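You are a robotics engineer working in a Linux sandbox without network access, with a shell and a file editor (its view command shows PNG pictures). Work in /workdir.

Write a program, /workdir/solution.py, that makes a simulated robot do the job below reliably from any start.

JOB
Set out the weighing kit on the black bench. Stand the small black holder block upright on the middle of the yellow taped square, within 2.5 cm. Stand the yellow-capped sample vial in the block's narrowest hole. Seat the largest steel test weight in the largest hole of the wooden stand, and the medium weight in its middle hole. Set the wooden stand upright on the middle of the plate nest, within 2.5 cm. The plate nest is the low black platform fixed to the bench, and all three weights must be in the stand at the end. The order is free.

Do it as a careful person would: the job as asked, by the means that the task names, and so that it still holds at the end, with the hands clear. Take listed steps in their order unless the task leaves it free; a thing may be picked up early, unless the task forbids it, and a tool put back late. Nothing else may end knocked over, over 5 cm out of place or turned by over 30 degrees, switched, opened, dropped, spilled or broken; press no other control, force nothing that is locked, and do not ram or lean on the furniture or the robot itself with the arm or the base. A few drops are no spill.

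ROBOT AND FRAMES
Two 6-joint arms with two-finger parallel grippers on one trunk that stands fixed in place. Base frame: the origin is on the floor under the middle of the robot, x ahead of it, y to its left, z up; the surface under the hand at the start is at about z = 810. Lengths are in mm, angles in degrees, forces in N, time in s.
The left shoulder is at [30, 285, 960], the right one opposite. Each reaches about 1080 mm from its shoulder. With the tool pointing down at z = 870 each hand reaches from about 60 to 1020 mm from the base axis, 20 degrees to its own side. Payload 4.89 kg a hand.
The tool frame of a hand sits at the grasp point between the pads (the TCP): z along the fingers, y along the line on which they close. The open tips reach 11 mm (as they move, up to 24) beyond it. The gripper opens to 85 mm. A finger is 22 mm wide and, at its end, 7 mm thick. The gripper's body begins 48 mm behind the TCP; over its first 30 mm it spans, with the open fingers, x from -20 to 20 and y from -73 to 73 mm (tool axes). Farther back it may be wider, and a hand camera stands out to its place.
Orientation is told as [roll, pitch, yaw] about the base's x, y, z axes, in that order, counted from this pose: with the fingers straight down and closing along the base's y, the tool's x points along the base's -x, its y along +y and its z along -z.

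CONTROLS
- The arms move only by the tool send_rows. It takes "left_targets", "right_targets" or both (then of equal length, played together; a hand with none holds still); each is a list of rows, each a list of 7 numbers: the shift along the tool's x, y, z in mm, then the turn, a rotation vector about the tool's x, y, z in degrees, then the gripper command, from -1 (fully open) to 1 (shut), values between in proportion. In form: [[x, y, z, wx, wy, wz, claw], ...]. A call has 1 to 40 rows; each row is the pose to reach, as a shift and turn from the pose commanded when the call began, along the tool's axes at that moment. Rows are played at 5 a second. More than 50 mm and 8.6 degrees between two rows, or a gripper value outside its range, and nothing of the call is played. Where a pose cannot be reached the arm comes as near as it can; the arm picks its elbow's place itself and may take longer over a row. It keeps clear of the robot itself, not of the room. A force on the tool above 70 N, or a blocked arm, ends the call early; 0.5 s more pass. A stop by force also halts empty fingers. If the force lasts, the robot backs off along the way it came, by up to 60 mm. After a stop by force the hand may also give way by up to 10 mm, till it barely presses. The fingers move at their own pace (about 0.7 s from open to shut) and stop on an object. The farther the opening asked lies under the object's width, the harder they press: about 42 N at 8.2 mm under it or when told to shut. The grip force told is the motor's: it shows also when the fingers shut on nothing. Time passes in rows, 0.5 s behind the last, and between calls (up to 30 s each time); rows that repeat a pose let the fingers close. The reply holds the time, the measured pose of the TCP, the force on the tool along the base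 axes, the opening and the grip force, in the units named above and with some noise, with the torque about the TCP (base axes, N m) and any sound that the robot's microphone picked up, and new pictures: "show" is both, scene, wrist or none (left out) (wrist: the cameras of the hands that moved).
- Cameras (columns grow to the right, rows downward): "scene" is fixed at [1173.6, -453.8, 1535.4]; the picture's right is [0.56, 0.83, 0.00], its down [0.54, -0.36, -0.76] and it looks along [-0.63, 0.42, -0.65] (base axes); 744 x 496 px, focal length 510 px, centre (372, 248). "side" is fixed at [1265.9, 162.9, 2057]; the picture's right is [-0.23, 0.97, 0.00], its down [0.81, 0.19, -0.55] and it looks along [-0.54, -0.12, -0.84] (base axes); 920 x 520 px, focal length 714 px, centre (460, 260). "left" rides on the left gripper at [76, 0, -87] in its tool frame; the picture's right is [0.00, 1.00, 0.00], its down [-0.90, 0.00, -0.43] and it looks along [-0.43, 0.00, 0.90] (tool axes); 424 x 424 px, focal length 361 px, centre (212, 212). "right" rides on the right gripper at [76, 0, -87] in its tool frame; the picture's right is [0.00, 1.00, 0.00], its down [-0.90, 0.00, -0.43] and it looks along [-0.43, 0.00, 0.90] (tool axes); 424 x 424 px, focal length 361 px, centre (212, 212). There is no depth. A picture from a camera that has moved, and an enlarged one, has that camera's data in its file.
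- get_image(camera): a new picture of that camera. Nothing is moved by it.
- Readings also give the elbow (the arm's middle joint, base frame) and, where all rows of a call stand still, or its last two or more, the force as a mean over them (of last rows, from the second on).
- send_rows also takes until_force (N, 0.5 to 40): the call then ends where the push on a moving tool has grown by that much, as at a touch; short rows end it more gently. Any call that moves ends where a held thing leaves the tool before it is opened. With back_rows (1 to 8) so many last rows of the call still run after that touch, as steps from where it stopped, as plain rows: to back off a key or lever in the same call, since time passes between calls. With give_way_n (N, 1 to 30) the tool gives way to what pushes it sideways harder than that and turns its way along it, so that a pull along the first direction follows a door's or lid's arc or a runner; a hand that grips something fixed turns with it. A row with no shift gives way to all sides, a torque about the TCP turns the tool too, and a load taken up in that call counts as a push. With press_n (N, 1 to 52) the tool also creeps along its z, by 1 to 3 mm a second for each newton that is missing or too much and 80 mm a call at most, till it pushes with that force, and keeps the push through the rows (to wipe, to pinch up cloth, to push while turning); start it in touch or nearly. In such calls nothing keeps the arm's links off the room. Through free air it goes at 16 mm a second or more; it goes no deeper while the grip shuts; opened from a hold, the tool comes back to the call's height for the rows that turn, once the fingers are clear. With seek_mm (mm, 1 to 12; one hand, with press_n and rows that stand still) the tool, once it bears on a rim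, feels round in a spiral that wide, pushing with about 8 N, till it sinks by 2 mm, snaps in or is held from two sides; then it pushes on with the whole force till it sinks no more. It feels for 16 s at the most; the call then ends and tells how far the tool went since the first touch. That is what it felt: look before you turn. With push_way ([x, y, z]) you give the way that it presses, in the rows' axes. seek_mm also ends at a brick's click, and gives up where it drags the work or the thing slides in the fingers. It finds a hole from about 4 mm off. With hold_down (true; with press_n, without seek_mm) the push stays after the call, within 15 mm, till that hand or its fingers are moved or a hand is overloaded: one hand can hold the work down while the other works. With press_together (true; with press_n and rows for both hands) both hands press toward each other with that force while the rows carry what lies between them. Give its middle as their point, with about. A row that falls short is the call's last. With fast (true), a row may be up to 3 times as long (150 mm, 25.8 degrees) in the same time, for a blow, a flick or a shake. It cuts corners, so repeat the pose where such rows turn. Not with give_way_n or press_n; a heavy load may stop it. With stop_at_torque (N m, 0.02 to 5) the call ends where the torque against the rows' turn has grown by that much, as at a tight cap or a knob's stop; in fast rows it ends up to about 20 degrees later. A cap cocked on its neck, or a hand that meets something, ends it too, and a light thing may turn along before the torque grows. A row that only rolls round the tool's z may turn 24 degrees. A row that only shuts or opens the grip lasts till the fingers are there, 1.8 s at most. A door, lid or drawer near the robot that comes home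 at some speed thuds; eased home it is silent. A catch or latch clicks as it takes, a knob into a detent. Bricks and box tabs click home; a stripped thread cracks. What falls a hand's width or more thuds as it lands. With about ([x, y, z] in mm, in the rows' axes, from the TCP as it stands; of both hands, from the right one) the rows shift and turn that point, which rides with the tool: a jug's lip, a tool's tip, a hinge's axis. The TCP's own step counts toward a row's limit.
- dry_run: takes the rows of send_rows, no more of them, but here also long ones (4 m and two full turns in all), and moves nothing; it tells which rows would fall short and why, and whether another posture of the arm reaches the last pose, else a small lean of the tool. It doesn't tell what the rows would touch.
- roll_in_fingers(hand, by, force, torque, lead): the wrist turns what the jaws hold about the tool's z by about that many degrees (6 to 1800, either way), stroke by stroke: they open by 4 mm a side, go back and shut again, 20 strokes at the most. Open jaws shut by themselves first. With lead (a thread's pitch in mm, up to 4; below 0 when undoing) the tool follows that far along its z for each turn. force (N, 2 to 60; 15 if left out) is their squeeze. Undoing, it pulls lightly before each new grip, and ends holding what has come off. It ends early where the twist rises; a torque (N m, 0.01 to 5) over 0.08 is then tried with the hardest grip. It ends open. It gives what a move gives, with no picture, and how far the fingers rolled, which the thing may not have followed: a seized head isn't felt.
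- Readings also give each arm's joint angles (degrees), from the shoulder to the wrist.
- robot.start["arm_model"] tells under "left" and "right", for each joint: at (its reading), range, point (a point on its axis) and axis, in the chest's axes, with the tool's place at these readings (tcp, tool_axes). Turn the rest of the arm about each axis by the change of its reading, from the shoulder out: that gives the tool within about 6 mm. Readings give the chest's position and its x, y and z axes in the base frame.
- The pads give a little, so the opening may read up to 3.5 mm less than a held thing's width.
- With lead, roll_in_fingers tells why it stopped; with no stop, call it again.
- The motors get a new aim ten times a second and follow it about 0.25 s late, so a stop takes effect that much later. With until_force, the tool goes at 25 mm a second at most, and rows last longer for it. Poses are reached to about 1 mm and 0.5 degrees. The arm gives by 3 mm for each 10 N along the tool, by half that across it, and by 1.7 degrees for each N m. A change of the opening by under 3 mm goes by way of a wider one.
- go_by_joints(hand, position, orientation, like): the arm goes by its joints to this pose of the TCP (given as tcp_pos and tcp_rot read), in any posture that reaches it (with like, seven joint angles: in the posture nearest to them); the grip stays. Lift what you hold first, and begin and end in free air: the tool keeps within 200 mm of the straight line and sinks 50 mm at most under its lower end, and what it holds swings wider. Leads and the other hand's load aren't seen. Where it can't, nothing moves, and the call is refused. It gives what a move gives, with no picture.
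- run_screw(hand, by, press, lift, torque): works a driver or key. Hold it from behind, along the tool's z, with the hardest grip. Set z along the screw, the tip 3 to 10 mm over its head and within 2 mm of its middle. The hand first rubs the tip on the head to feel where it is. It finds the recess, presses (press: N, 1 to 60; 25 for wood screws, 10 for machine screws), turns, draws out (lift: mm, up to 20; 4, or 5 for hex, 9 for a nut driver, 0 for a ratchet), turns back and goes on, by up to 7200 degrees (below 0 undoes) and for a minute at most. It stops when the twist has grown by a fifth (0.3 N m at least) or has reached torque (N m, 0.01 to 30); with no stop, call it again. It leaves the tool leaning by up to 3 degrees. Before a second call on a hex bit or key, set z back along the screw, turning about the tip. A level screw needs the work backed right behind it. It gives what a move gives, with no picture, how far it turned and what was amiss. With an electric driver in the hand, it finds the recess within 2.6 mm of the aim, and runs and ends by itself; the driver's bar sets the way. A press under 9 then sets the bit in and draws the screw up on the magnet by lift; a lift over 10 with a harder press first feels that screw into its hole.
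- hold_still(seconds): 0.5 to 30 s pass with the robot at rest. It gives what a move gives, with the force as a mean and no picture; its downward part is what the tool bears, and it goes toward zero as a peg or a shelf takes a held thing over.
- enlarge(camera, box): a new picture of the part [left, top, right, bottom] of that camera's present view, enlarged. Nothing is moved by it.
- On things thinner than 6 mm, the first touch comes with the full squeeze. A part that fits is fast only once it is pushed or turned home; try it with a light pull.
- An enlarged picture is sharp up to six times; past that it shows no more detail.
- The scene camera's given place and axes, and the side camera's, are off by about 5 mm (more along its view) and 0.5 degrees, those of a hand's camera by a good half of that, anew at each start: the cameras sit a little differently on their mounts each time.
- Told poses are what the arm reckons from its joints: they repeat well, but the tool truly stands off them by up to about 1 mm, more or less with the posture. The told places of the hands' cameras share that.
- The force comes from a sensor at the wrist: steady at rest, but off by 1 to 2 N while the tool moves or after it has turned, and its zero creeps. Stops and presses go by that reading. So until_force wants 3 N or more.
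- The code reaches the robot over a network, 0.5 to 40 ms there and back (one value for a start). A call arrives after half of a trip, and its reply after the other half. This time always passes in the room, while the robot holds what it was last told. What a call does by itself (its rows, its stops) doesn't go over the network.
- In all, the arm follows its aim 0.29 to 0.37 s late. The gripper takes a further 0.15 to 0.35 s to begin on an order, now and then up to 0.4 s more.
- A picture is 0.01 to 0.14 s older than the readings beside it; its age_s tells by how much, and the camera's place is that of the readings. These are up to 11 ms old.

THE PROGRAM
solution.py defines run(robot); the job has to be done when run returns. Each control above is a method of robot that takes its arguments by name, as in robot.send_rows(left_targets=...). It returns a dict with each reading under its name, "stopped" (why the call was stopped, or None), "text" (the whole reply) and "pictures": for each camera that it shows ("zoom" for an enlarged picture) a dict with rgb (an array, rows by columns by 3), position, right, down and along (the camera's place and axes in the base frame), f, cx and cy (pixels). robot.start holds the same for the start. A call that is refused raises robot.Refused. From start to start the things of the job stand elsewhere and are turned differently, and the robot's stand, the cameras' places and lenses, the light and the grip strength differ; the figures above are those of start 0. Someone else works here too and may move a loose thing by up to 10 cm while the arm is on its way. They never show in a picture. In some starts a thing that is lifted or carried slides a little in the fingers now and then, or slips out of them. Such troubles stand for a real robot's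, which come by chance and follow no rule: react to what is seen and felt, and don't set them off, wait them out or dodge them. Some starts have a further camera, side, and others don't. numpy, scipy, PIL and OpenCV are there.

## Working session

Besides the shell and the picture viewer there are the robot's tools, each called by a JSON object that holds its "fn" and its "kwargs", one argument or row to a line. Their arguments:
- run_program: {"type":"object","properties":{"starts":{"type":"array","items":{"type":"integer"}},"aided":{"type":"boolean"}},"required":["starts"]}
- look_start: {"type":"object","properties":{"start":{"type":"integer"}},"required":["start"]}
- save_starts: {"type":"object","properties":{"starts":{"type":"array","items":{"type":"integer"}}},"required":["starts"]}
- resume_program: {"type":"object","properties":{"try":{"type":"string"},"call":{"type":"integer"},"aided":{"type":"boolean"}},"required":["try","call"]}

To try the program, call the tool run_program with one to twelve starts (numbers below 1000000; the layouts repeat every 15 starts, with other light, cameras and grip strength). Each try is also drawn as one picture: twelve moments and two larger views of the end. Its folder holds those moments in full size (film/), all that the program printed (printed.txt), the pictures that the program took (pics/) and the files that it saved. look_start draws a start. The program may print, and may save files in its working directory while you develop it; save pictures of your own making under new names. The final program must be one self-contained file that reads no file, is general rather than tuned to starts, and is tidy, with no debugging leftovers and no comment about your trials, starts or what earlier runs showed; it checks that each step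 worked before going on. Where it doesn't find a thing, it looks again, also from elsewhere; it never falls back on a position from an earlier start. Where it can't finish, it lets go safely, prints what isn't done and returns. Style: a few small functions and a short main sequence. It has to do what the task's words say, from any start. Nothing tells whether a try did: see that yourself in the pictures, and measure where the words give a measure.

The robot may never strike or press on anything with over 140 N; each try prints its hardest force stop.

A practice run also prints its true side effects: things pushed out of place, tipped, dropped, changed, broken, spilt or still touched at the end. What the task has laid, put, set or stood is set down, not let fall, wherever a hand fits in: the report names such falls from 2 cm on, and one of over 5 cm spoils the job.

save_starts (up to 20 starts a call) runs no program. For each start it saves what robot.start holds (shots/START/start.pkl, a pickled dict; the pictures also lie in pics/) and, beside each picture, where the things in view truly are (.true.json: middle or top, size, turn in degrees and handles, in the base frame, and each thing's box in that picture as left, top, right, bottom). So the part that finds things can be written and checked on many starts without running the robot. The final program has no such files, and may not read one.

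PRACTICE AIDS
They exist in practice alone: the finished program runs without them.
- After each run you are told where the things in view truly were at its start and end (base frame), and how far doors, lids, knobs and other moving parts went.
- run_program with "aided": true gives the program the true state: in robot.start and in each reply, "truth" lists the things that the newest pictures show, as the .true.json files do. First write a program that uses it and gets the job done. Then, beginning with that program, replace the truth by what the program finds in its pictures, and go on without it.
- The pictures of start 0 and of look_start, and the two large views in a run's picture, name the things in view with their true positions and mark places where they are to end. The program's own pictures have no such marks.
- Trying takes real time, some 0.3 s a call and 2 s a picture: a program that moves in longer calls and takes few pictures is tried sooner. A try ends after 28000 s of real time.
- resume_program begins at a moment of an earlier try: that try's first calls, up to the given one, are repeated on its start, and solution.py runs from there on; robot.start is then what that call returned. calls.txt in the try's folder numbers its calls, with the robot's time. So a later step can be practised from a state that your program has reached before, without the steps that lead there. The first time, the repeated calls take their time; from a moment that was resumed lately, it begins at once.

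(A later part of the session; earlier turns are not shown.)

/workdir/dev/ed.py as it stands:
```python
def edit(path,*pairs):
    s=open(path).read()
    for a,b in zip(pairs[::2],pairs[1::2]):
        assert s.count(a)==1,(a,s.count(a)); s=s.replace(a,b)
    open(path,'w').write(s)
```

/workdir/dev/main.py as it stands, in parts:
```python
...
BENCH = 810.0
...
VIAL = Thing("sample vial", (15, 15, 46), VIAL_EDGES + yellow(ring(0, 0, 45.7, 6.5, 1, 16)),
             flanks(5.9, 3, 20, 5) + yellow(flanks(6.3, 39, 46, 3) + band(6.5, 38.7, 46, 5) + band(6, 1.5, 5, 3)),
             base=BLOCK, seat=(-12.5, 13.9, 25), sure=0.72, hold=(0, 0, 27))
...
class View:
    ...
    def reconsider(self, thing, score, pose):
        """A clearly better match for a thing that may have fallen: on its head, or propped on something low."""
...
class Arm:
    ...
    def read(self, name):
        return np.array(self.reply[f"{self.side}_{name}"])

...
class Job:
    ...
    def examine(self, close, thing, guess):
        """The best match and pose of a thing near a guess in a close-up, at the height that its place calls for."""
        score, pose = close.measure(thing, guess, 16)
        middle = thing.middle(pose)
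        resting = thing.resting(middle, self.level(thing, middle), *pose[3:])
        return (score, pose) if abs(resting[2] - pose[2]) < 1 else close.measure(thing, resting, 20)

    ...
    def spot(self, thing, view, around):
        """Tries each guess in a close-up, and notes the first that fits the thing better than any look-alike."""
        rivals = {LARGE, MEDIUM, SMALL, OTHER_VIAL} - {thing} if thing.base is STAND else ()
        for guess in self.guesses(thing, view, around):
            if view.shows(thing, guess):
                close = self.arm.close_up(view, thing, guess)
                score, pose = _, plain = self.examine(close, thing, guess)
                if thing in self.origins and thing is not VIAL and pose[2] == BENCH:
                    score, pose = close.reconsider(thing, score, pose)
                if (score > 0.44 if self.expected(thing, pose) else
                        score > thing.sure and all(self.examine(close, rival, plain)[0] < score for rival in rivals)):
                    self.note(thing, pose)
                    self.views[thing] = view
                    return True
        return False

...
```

View /workdir/runs/028_start54/film.png

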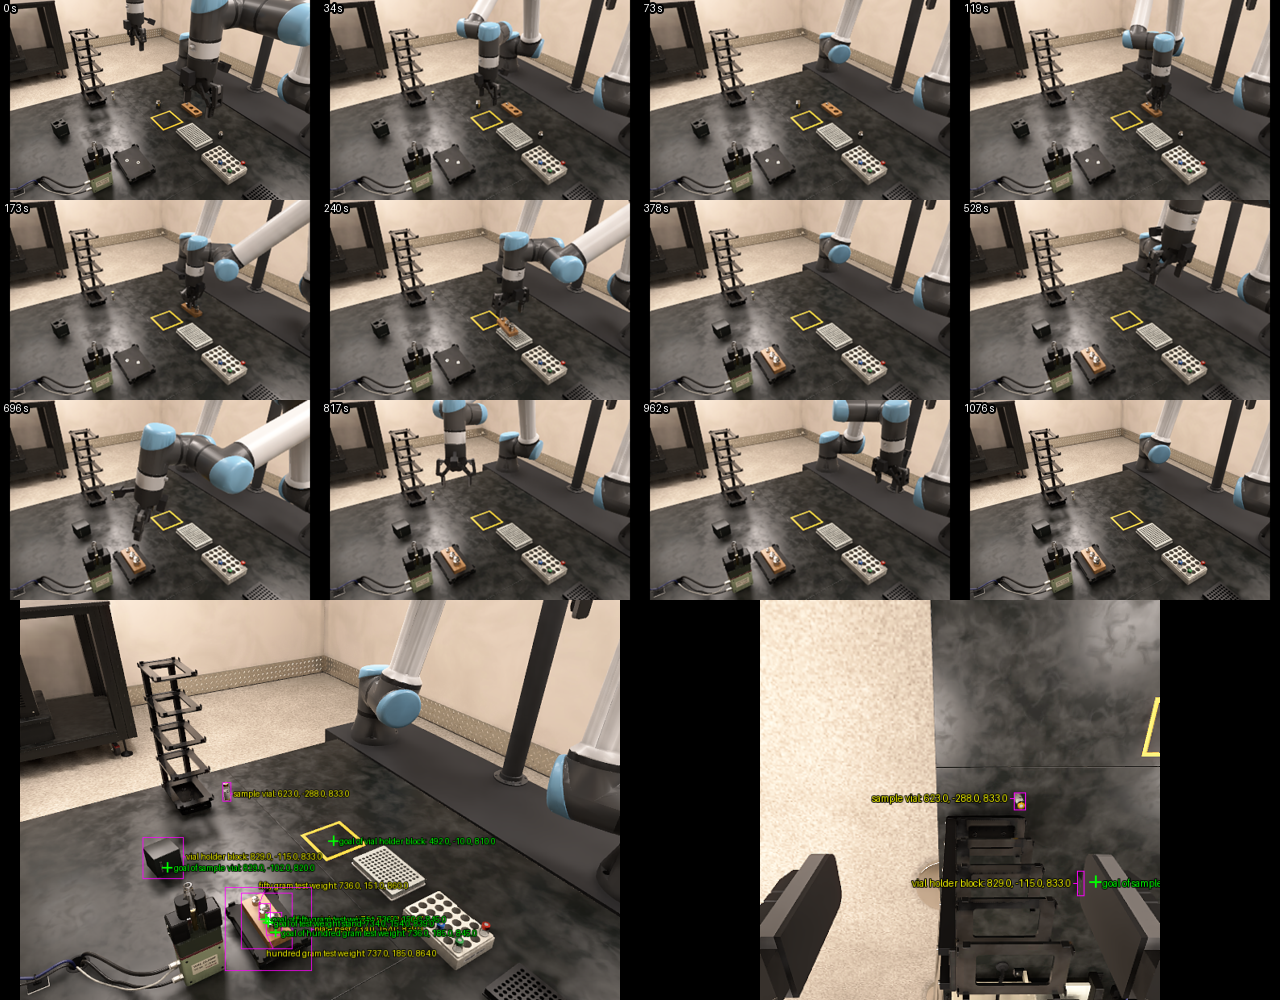

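```bash
cd /workdir; sed -n 200,212p runs/028_start54/calls.txt; cat dev/wrap.py; cat dev/stage.py; cat dev/slips.py; cat dev/build.sh
```

```text
200 285.7 s get_image
201 285.8 s enlarge
202 287.1 s send_rows
203 288.3 s send_rows
204 291.9 s send_rows
205 293.4 s send_rows
206 295.0 s send_rows
207 297.6 s send_rows
208 299.3 s send_rows
209 301.7 s send_rows
210 303.1 s send_rows
211 303.1 s get_image
212 303.2 s enlarge


# ======== development logging
import pickle, traceback
np.set_printoptions(precision=1, suppress=True, linewidth=200)
NAMES = {'largest weight': 'hundred gram test weight', 'medium weight': 'fifty gram test weight', 'small weight': 'twenty gram test weight', 'wooden stand': 'test weight stand',
         'holder block': 'vial holder block', 'sample vial': 'sample vial', 'taped square': 'yellow taped square', 'plate nest': 'plate nest'}
class Spy:
    def __init__(s, robot): s.r, s.T, s.pics, s.n, s.t = robot, {}, [], 0, 0; s.see(robot.start)
    def see(s, r):
        s.t = r.get('time_s', s.t)
        for t in r.get('truth') or []:
            if t['name'] == 'sample vial' and t['foot_top_z'] == [813, 859] and t['yaw'] in (-71, -102, -104): continue
            s.T[t['name']] = t
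    def true(s, thing):
        t = s.T.get(NAMES.get(thing.name))
        return np.r_[t.get('centre', t.get('top'))[:2], t.get('foot_top_z', [810])[0], t['yaw'], t.get('tilt', 0)] if t else ''
    def __getattr__(s, name):
        a = getattr(s.r, name)
        if name in ('start', 'Refused'): return a
        def call(**k):
            r = a(**k); s.n += 1; s.see(r); assert s.n < 1400
            if r.get('stopped'): say('   stop:', r['stopped'][:100])
            if 'thud' in r.get('text', ''): say('   THUD')
            return r
        return call
def say(*a): print(f'[{SPY.n} {SPY.t:.0f}s]', *a)
def after(cls, name, report):
    f = getattr(cls, name)
    def g(self, *a, **k):
        r = f(self, *a, **k); report(self, r, *a, **k); return r
    setattr(cls, name, g)
def keep(arm, v, *a):
    SPY.pics.append(dict(v.picture, tag=a[1].name if a else 'full', guess=a[2].copy() if a else None, err=arm.mount_error, cast=v.cast, opening=float(arm.read('opening')), T=dict(SPY.T), pose=arm.pose, arm=arm.side, n=SPY.n))
after(Arm, 'view', keep); after(Arm, 'close_up', keep)
after(Job, 'examine', lambda j, r, c, t, g: say(f'     pic {len(SPY.pics)-1} {t.name} {r[0]:.2f}', r[1]))
after(Job, 'spot', lambda j, r, t, *a: say('  spot', t.name, j.places[t] if r else 'NO', 'true', SPY.true(t)) if r or t in j.places else 0)
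after(Job, 'plan', lambda j, r, t: say('PLAN', t.name, r[0].side, attached(j.places[t], r[1]), r[1]))
after(Job, 'calibrate', lambda j, r, a: say('CAL', a.side, r, a.mount_error))
after(Job, 'lower', lambda j, r, t, p, *a: say('LOWERED', t.name, 'off', (j.arm.pose - p)[:3], 'open', j.arm.read('opening'), j.arm.read('grasp_force'), 'F', j.arm.read('wrist_force'), 'true', SPY.true(t)))
after(Job, 'enter', lambda j, r, t, p, w: say('ENTER', t.name, j.arm.side, ((r - p)[:3] @ turn(p[3]))[:2], 'yaw', p[3:], 'base yaw', round(j.places[t.base][3])))
after(Arm, 'grip', lambda a, r, o: say('  grip', o, a.read('opening'), a.pose) if o < 85 else 0)
_travel = Arm.travel
def travel(a, goal, boxes):
    try: _travel(a, goal, boxes)
    except Trouble: say('TRAVEL', a.side, a.pose, goal, a.read('joint angles'), [l for l in a.reply['text'].split(chr(10)) if 'reach' in l]); raise
Arm.travel = travel
_run = run
def run(robot):
    global SPY
    SPY = Spy(robot)
    try: _run(SPY)
    except Exception: print('CRASH', traceback.format_exc())
    finally:
        pickle.dump(SPY.pics, open('pics.pkl', 'wb')); print(' ' * 3000, end='')

# ======== recovery test: stages an upended weight and a stand on the microplate
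STAGE = {}
_transfer = Job.transfer
def transfer(j, t):
    k = STAGE[t] = STAGE.get(t, 0) + 1
    rng = np.random.default_rng(int(abs(j.places[t][0]) * 1000))
    which = STAGE.setdefault('which', [LARGE, MEDIUM][rng.integers(2)])
    p = j.places[t]
    if 0 and k <= 2 and p[4] == 90 * (k - 1):
        j.origins.setdefault(t, (p, j.views[t]))
        j.places[t] = t.pose(t.middle(p), p[3] + 180, 180 if k == 1 else 90)
        stays = Job.stays; Job.stays = lambda *a, **k: True
        try: _transfer(j, t)
        finally: Job.stays = stays; say('STAGED', t.name, SPY.true(t))
        return
    if t is STAND and k == 1:
        j.origins[t] = p, j.views[t]; grasp, width = j.approach(t); j.take(t, grasp, width); j.moves += 1
        c = SPY.T['microplate lid']['centre']; dy = rng.choice([0, -40, -75, -90])
        spot = np.r_[c[0], c[1] + dy, BENCH + 15, p[3] + rng.uniform(-20, 20), 0]
        j.lower(t, attached(spot, grasp), width); j.note(t, at_height(spot, BENCH)); j.arm.let_go(width)
        say('STAGED', t.name, dy, SPY.true(t))
        raise Trouble('staged')
    _transfer(j, t)
Job.transfer = transfer
import glob, re, collections
n = collections.Counter(); out = collections.Counter(); slides = collections.defaultdict(list)
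for f in sorted(glob.glob('/workdir/runs/*/printed.txt')):
    t = open(f).read()
    if 'DROP' in t or 'PLAN' not in t: continue
    cur = None; seq = []
    for l in t.split('\n'):
        m = re.search(r'PLAN (\w+ \w+)', l)
        if m: cur = m[1].split()[0 if 'weight' in m[1] else 1] + ('_l' if 'weight' in m[1] and not re.search(r'\] \[ *-?0\. +-?0\. ', l) else '')
        if cur and 'stop:' in l and 'left the tool' in l: seq.append(cur.upper() + '!'); out[cur] += 1; n[cur] += 1; cur = None
        elif cur and 'was not lifted' in l: seq.append(cur.upper() + '?'); out[cur] += 1; n[cur] += 1; cur = None
        m = re.search(r'LOWERED .* off \[([^]]*)\]', l)
        if m and cur:
            z = float(m[1].split()[2]); n[cur] += 1; seq.append(cur + (f'{z:.0f}' if z > 2 else ''))
            if z > 2: slides[cur].append(z)
            cur = None
    if any(s[-1] in '!?0123456789' for s in seq): print(f.split('/')[3], ' '.join(seq))
for k in n: print(k, n[k], out[k], sorted(slides[k]))
cd /workdir/dev; cat main.py wrap.py $1 > ../solution.py; python3 -c "import sys; sys.path.insert(0,'..'); import solution"
```

```bash
cd /workdir; grep -n -A4 '^\[206 ' runs/028_start54/printed.txt | cut -c1-200; cat dev/lg.sh; tail -c 1500 runs/028_start54/printed.txt | tr -s ' ' | tail -8
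cat > solution.py <<'E'
def run(robot):
    r = robot.start
    print(r['text'][:900]); print(r['stopped'])
    for t in r.get('truth') or []:
        if 'block' in t['name']: print(t)
    r = robot.get_image(camera='right')
    for t in r.get('truth') or []:
        if 'block' in t['name']: print(t)
    r = robot.enlarge(camera='scene', box=[80,200,280,360])
    r = robot.hold_still(seconds=0.5)
    print(r['text'][:900])
E
```

```text
154:[206 295s]   grip 37 47.9 [ 893.2 -140.8  853.9  110.5   45.4]
155-[208 299s]   grip 62.0 61.9 [ 893.3 -141.4  924.8  111.3   44.9]
156-the holder block was not lifted
157-[212 303s]      pic 100 holder block 0.14 [ 886.3 -169.   810.   225.9    0. ]
158-[212 303s]   spot holder block NO true [ 829. -115.  810. -137.   90.]
# lg.sh RUN FROM TO
grep -v "force on the tool changed" /workdir/runs/$1/printed.txt | tr -s ' ' | sed 's/ weight//; s/wooden //; s/holder //; s/sample //; s/\[ /[/g; s/ \]/]/g; s/\. / /g; s/; the commanded.*//' | awk -v a=$2 -v b=$3 '{n=substr($1,2)+0; if (n==0) n=p; p=n; if (n>=a && n<=b) print}' | cut -c1-120
 
```

{"fn": "resume_program", "kwargs": {
  "try": "028_start54",
  "call": 207,
  "aided": true
}}

```text
start 54: the program ran to its end; ended at 299 s after 3 calls; force stops 0; side effects: vial block tipped; vial block was dropped, not set down; vial holder block was let fall 6 cm into its place; picture: runs/029_start54/film.png
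truly, at the start (base frame, mm): vial holder block middle [900.0, -156.0, 836.0], turned 11.0 degrees; yellow taped square top [492.0, -10.0, 810.0], turned -90.0 degrees; sample vial middle [623.0, -288.0, 833.0], turned -132.0 degrees; holder block narrow hole top [885.0, -145.0, 835.0], turned 11.0 degrees; hundred gram test weight middle [473.0, -110.0, 829.0], turned 95.0 degrees; 100 gram hole of the stand top [357.0, 25.0, 816.0], turned -90.0 degrees; fifty gram test weight middle [379.0, 199.0, 825.0], turned -115.0 degrees; 50 gram hole of the stand top [357.0, -10.0, 816.0], turned -90.0 degrees; test weight stand middle [357.0, -7.0, 818.0], turned -90.0 degrees; plate nest top [734.0, 154.0, 839.0], turned -90.0 degrees; sample vial middle [506.0, 320.0, 836.0], turned -71.0 degrees; sample vial middle [506.0, 360.0, 836.0], turned -102.0 degrees; vial rack middle [476.0, 310.0, 824.0], turned -90.0 degrees; sample vial middle [446.0, 360.0, 836.0], turned -104.0 degrees; microplate lid middle [463.0, 140.0, 823.0], turned -90.0 degrees; clamp valve middle [655.0, 468.0, 862.0], turned to 0.0 degrees (shut 0.0, open 90.0)
truly, at the end (base frame, mm): vial holder block middle [829.0, -115.0, 833.0], turned -137.0 degrees; yellow taped square top [492.0, -10.0, 810.0], turned -90.0 degrees; sample vial middle [623.0, -288.0, 833.0], turned -132.0 degrees; holder block narrow hole top [829.0, -102.0, 820.0], turned -137.0 degrees; hundred gram test weight middle [737.0, 185.0, 864.0], turned -173.0 degrees; 100 gram hole of the stand top [736.0, 185.0, 845.0], turned -90.0 degrees; fifty gram test weight middle [736.0, 151.0, 860.0], turned -30.0 degrees; 50 gram hole of the stand top [736.0, 150.0, 845.0], turned -90.0 degrees; test weight stand middle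 [736.0, 153.0, 847.0], turned -90.0 degrees; plate nest top [734.0, 154.0, 839.0], turned -90.0 degrees; shaker lead tail middle [1038.0, 46.0, 816.0]; shaker lead tail middle [1039.0, 54.0, 816.0]; air hose middle [964.0, 108.0, 838.0]; balance cable middle [1108.0, -320.0, 954.0]; air hose middle [967.0, 115.0, 819.0]; clamp sensor lead middle [965.0, 124.0, 821.0]
truly, parts that move: clamp valve turns from 0 (shut) to 90 (open) degrees: 0 at the start, 0 to 0 on the way, 0 at the end; front clamp jaw slides from -1 (shut) to 3 (open) mm: -1.1 at the start, -1.1 to -1.1 on the way, -1.1 at the end; rear clamp jaw slides from -1 (shut) to 3 (open) mm: -1.1 at the start, -1.1 to -1.1 on the way, -1.1 at the end; emergency stop slides from 0 (shut) to 6 (open) mm: 0 at the start, 0 to 0 on the way, 0 at the end
time_s: 297.6
left_tcp_pos: [420.6, 399.8, 1330.0]
left_tcp_rot: [-0.1, -0.1, -0.1]
left_wrist_force: [-1.1, -2.4, -1.5]
left_ft_torque: [0.36, -0.14, -0.07]
left_opening: 85.0
left_grasp_force: 0.1
left_joint angles: [-18.7, -14.0, 0.0, 73.4, 59.5, 89.9, -18.7]
left_elbow: [-35.0, 380.9, 1372.0]
right_tcp_pos: [893.4, -141.1, 924.6]
right_tcp_rot: [0.6, 45.2, 111.7]
right_wrist_force: [-0.2, -0.7, 0.0]
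right_ft_torque: [0.06, -0.02, 0.03]
right_opening: 36.8
right_grasp_force: 0.0
right_joint angles: [21.0, 65.9, 0.0, 29.6, 95.5, 135.2, -90.5]
right_elbow: [419.9, -274.8, 1132.9]
right joints allow a turn about the tool's z of: [260.0, -80.0]
chest position: [-0.0, -0.1, 959.9]
chest axes: [[1.0, 0.0, 0.0], [0.0, 1.0, 0.0], [0.0, 0.0, 1.0]]
None
{'name': 'vial holder block', 'centre': [829.0, -118.0, 833.0], 'size': [46.0, 51.0, 53.0], 'yaw': 34.0, 'tilt': 90, 'foot_top_z': [810.0, 856.0]}
{'name': 'holder block narrow hole', 'top': [829.0, -105.0, 821.0], 'size': [16.0, 16.0], 'yaw': 34.0}
{'name': 'vial holder block', 'centre': [829.0, -117.0, 834.0], 'size': [46.0, 51.0, 53.0], 'yaw': 97.0, 'tilt': 90, 'foot_top_z': [810.0, 858.0]}
{'name': 'holder block narrow hole', 'top': [829.0, -104.0, 821.0], 'size': [16.0, 16.0], 'yaw': 97.0}
time_s: 298.7
left_tcp_pos: [420.6, 399.8, 1330.0]
left_tcp_rot: [-0.1, -0.1, -0.1]
left_wrist_force: [-1.1, -2.3, -1.6]
left_mean force: [-1.03, -2.29, -1.2]
left_ft_torque: [0.34, -0.14, -0.08]
left_opening: 85.0
left_grasp_force: 0.0
left_joint angles: [-18.7, -14.0, 0.0, 73.4, 59.5, 89.9, -18.7]
left_elbow: [-35.0, 380.9, 1372.0]
right_tcp_pos: [893.4, -141.1, 924.4]
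right_tcp_rot: [0.6, 45.2, 111.7]
right_wrist_force: [0.2, -0.2, -0.2]
right_mean force: [-0.04, -0.31, 0.01]
right_ft_torque: [0.0, 0.02, -0.03]
right_opening: 36.8
right_grasp_force: 0.1
right_joint angles: [21.0, 65.9, 0.0, 29.7, 95.5, 135.2, -90.5]
right_elbow: [419.9, -274.8, 1132.9]
chest position: [-0.0, -0.1, 959.9]
chest axes: [[1.0, 0.0, 0.0], [0.0, 1.0, 0.0], [0.0, 0.0, 1.0]]
```

```bash
cd /workdir; cat > dev/bs.py <<'E'
import glob, re, collections
n = collections.Counter(); 
for f in sorted(glob.glob('/workdir/runs/*/printed.txt')):
    t = open(f).read()
    if 'DROP' in t or 'PLAN' not in t: continue
    cur = None; show = 0
    for l in t.split('\n'):
        if 'PLAN' in l:
            cur = re.sub(r'\s+', ' ', l) if 'holder block' in l else None
            if cur:
                try:
                    g = re.findall(r'\[([^]]*)\]', cur)[-1].split(); n[(g[4], (float(g[3])+45) % 90-45)] += 1
                except Exception: pass
        if cur and ('left the tool' in l or 'was not lifted' in l or 'slipped out' in l):
            print(f.split('/')[3], cur[:130], '|', l.strip()[:50]); cur = None; show = 1
        if show and 'spot holder block' in l: print('      ', re.sub(r'\s+', ' ', l)[:120]); show = 0
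print(n)
E
python3 dev/bs.py
```

```text
007_start0 [875 1248s] PLAN holder block left [ 905.6 -107.9 853.4 -5.2 -35. ] [ 12. -0. 43.4 180. -35. ] | [884 1272s]    stop: stopped in row 10 (left hand)
       [889 1276s] spot holder block [ 916.1 -110. 810. 174.8 0. ] true [ 916. -111. 810. 175. 0.]
007_start0 [1917 2699s] PLAN holder block left [ 904.3 -113.1 853.4 -4.2 -35. ] [ 12. -0. 43.4 180. -35. ] | [1926 2714s]    stop: stopped in row 8 (left hand)
       [1933 2723s] spot holder block [ 918.9 -114.6 810. 176.6 0. ] true [ 919. -115. 810. 177. 0.]
010_start1 [183 291s] PLAN holder block left [ 858.1 -143. 854.3 130. 25. ] [ 0. 9.2 44.3 90. 25. ] | [195 323s]    stop: stopped in row 1 (left hand): 
       [201 328s] spot holder block [509.9 -16.7 810. 45. 0. ] true [510. -17. 810. 45. 0.]
010_start1 [201 328s] PLAN holder block right [509.9 -16.7 850.9 45. 0. ] [ 0. 0. 40.9 0. 0. ] | [211 354s]    stop: stopped in row 10 (right hand)
       [217 359s] spot holder block [475.1 -23.6 810. 45.4 0. ] true [475. -24. 810. 46. 0.]
017_start11 [160 220s] PLAN holder block left [878.7 -48.5 853.8 -1.6 -15. ] [ -0. -5.6 43.8 90. -15. ] | [169 241s]    stop: stopped in row 11 (left hand):
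       [174 246s] spot holder block [882.9 -48.5 810. 268.3 0. ] true [884. -48. 810. -92. 0.]
017_start9 [208 306s] PLAN holder block right [ 893.9 -141.3 853.1 111.2 45. ] [ -2.7 15.1 43.1 100. 45. ] | [219 336s]    stop: stopped in row 10 (right hand)
       [225 342s] spot holder block [ 796.3 -122.8 810. 23.8 0. ] true [ 797. -122. 810. 24. 0.]
020_start20 [147 211s] PLAN holder block left [1016.5 50.5 853.4 -33. -35. ] [ 12. -0. 43.4 180. -35. ] | [157 235s]    stop: stopped in row 11 (left hand):
       [162 240s] spot holder block [1023.4 46.2 810. 150.3 0. ] true [1023. 46. 810. 150. 0.]
020_start24 [194 294s] PLAN holder block left [897.5 -92.1 853.4 6.5 -35. ] [-12. 0. 43.4 0. -35. ] | [206 325s]    stop: stopped in row 2 (left hand): 
       [215 335s] spot holder block [510.7 -16.5 810. 15.1 0. ] true [512. -17. 810. 16. 0.]
024_start42 [152 218s] PLAN holder block left [888.5 -92. 854.1 6.7 -35. ] [ -0. -12.4 44.1 90. -35. ] | [164 247s]    stop: stopped in row 1 (left hand): 
       [173 258s] spot holder block [471.4 -51.7 810. 237. 0. ] true [ 471. -52. 810. -123. 0.]
025_start1 [194 315s] PLAN holder block left [ 857.9 -143.1 854.3 129.9 25. ] [ 0. 9.2 44.3 90. 25. ] | [205 344s]    stop: stopped in row 10 (left hand):
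       [214 360s] spot holder block NO true [ 761. -112. 810. 37. 0.]
026_start46 [326 518s] PLAN holder block left [ 859.3 -144.2 854.3 129.8 25. ] [ 0. 9.2 44.3 90. 25. ] | [336 537s]    stop: stopped in row 15 (left hand):
       [342 542s] spot holder block [624.9 -60.2 810. 34.2 0. ] true [624. -60. 810. 34. 0.]
026_start47 [1058 988s] PLAN holder block left [508. 24.5 851.7 -33.1 0. ] [ 0. 0. 41.7 90. 0. ] | [1067 1003s]    stop: stopped in row 10 (left hand
       [1072 1009s] spot holder block [506.5 10.4 810. 235.8 0. ] true [819. 8. 810. -56. 0.]
026_start50 [910 807s] PLAN holder block left [1016.5 50.3 853.4 -32.2 -35. ] [ 12. -0. 43.4 180. -35. ] | [920 832s]    stop: stopped in row 19 (left hand):
       [929 851s] spot holder block NO true [675. 139. 810. 139. 0.]
028_start54 [197 270s] PLAN holder block right [ 894. -140.8 853.1 111.1 45. ] [ -2.7 15.1 43.1 100. 45. ] | the holder block was not lifted
       [212 303s] spot holder block NO true [ 829. -115. 810. -137. 90.]
Counter({('0.', 0.0): 118, ('-35.', 0.0): 42, ('-15.', 0.0): 10, ('45.', 10.0): 8, ('35.', 0.0): 7, ('25.', 0.0): 6, ('-35.', -20.0): 6, ('15.', 0.0): 5, ('35.', -20.0): 1, ('35.', 10.0): 1, ('-25.', 0.0): 1})
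```

```bash
cd /workdir/dev; cp main.py main_v4.py; python3 - <<'E'
from ed import edit
edit('main.py',
"""                score, pose = _, plain = self.examine(close, thing, guess)
                if thing in self.origins and thing is not VIAL and pose[2] == BENCH:
                    score, pose = close.reconsider(thing, score, pose)
""",
"""                score, plain = self.examine(close, thing, guess)
                maybe_fallen = thing in self.origins and thing is not VIAL and plain[2] == BENCH
                score, pose = close.reconsider(thing, score, plain) if maybe_fallen else (score, plain)
""")
E
python3 -m pyflakes main.py 2>&1 | head; cp main.py ../solution.py; cd ..; python3 -c "import solution"; wc -l solution.py; cat dev/ends.py
```

```text
python3.13: No module named pyflakes
943 solution.py
# ends.py NNN : last close-ups of stand and block in each try of a run
import sys, glob, json, re, numpy as np
from PIL import Image, ImageDraw
runs = sorted(glob.glob(f'/workdir/runs/{sys.argv[1]}_start*'), key=lambda r: int(r.split('start')[1]))
S = 210; cols = 6
sheet = Image.new('RGB', (S * cols, S * ((2 * len(runs) + cols - 1) // cols)))
for n, r in enumerate(runs):
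    best = {}
    for f in sorted(glob.glob(r + '/pics/*_zoom.json'), key=lambda f: int(f.split('/')[-1].split('_')[0])):
        j = json.load(open(f)); im = Image.open(f[:-4] + 'png')
        p = np.array(j['position']); d = np.array(j['along']) + np.array(j['right']) * (im.width / 2 - j['cx']) / j['f'] + np.array(j['down']) * (im.height / 2 - j['cy']) / j['f']
        t = (845 - p[2]) / d[2]; q = p + t * d; span = im.width / j['f'] * t * np.linalg.norm(d)
        if abs(q[0] - 735) < 30 and span > 135: best[0] = im
        if abs(q[0] - 492) < 30 and 110 < span < 140: best[1] = im
    for k, im in best.items():
        i = 2 * n + k; im = im.convert('RGB').resize((S, S)); ImageDraw.Draw(im).text((3, 3), r.split('start')[1], fill='red'); sheet.paste(im, (S * (i % cols), S * (i // cols)))
sheet.save('/workdir/dev/a.png')
```

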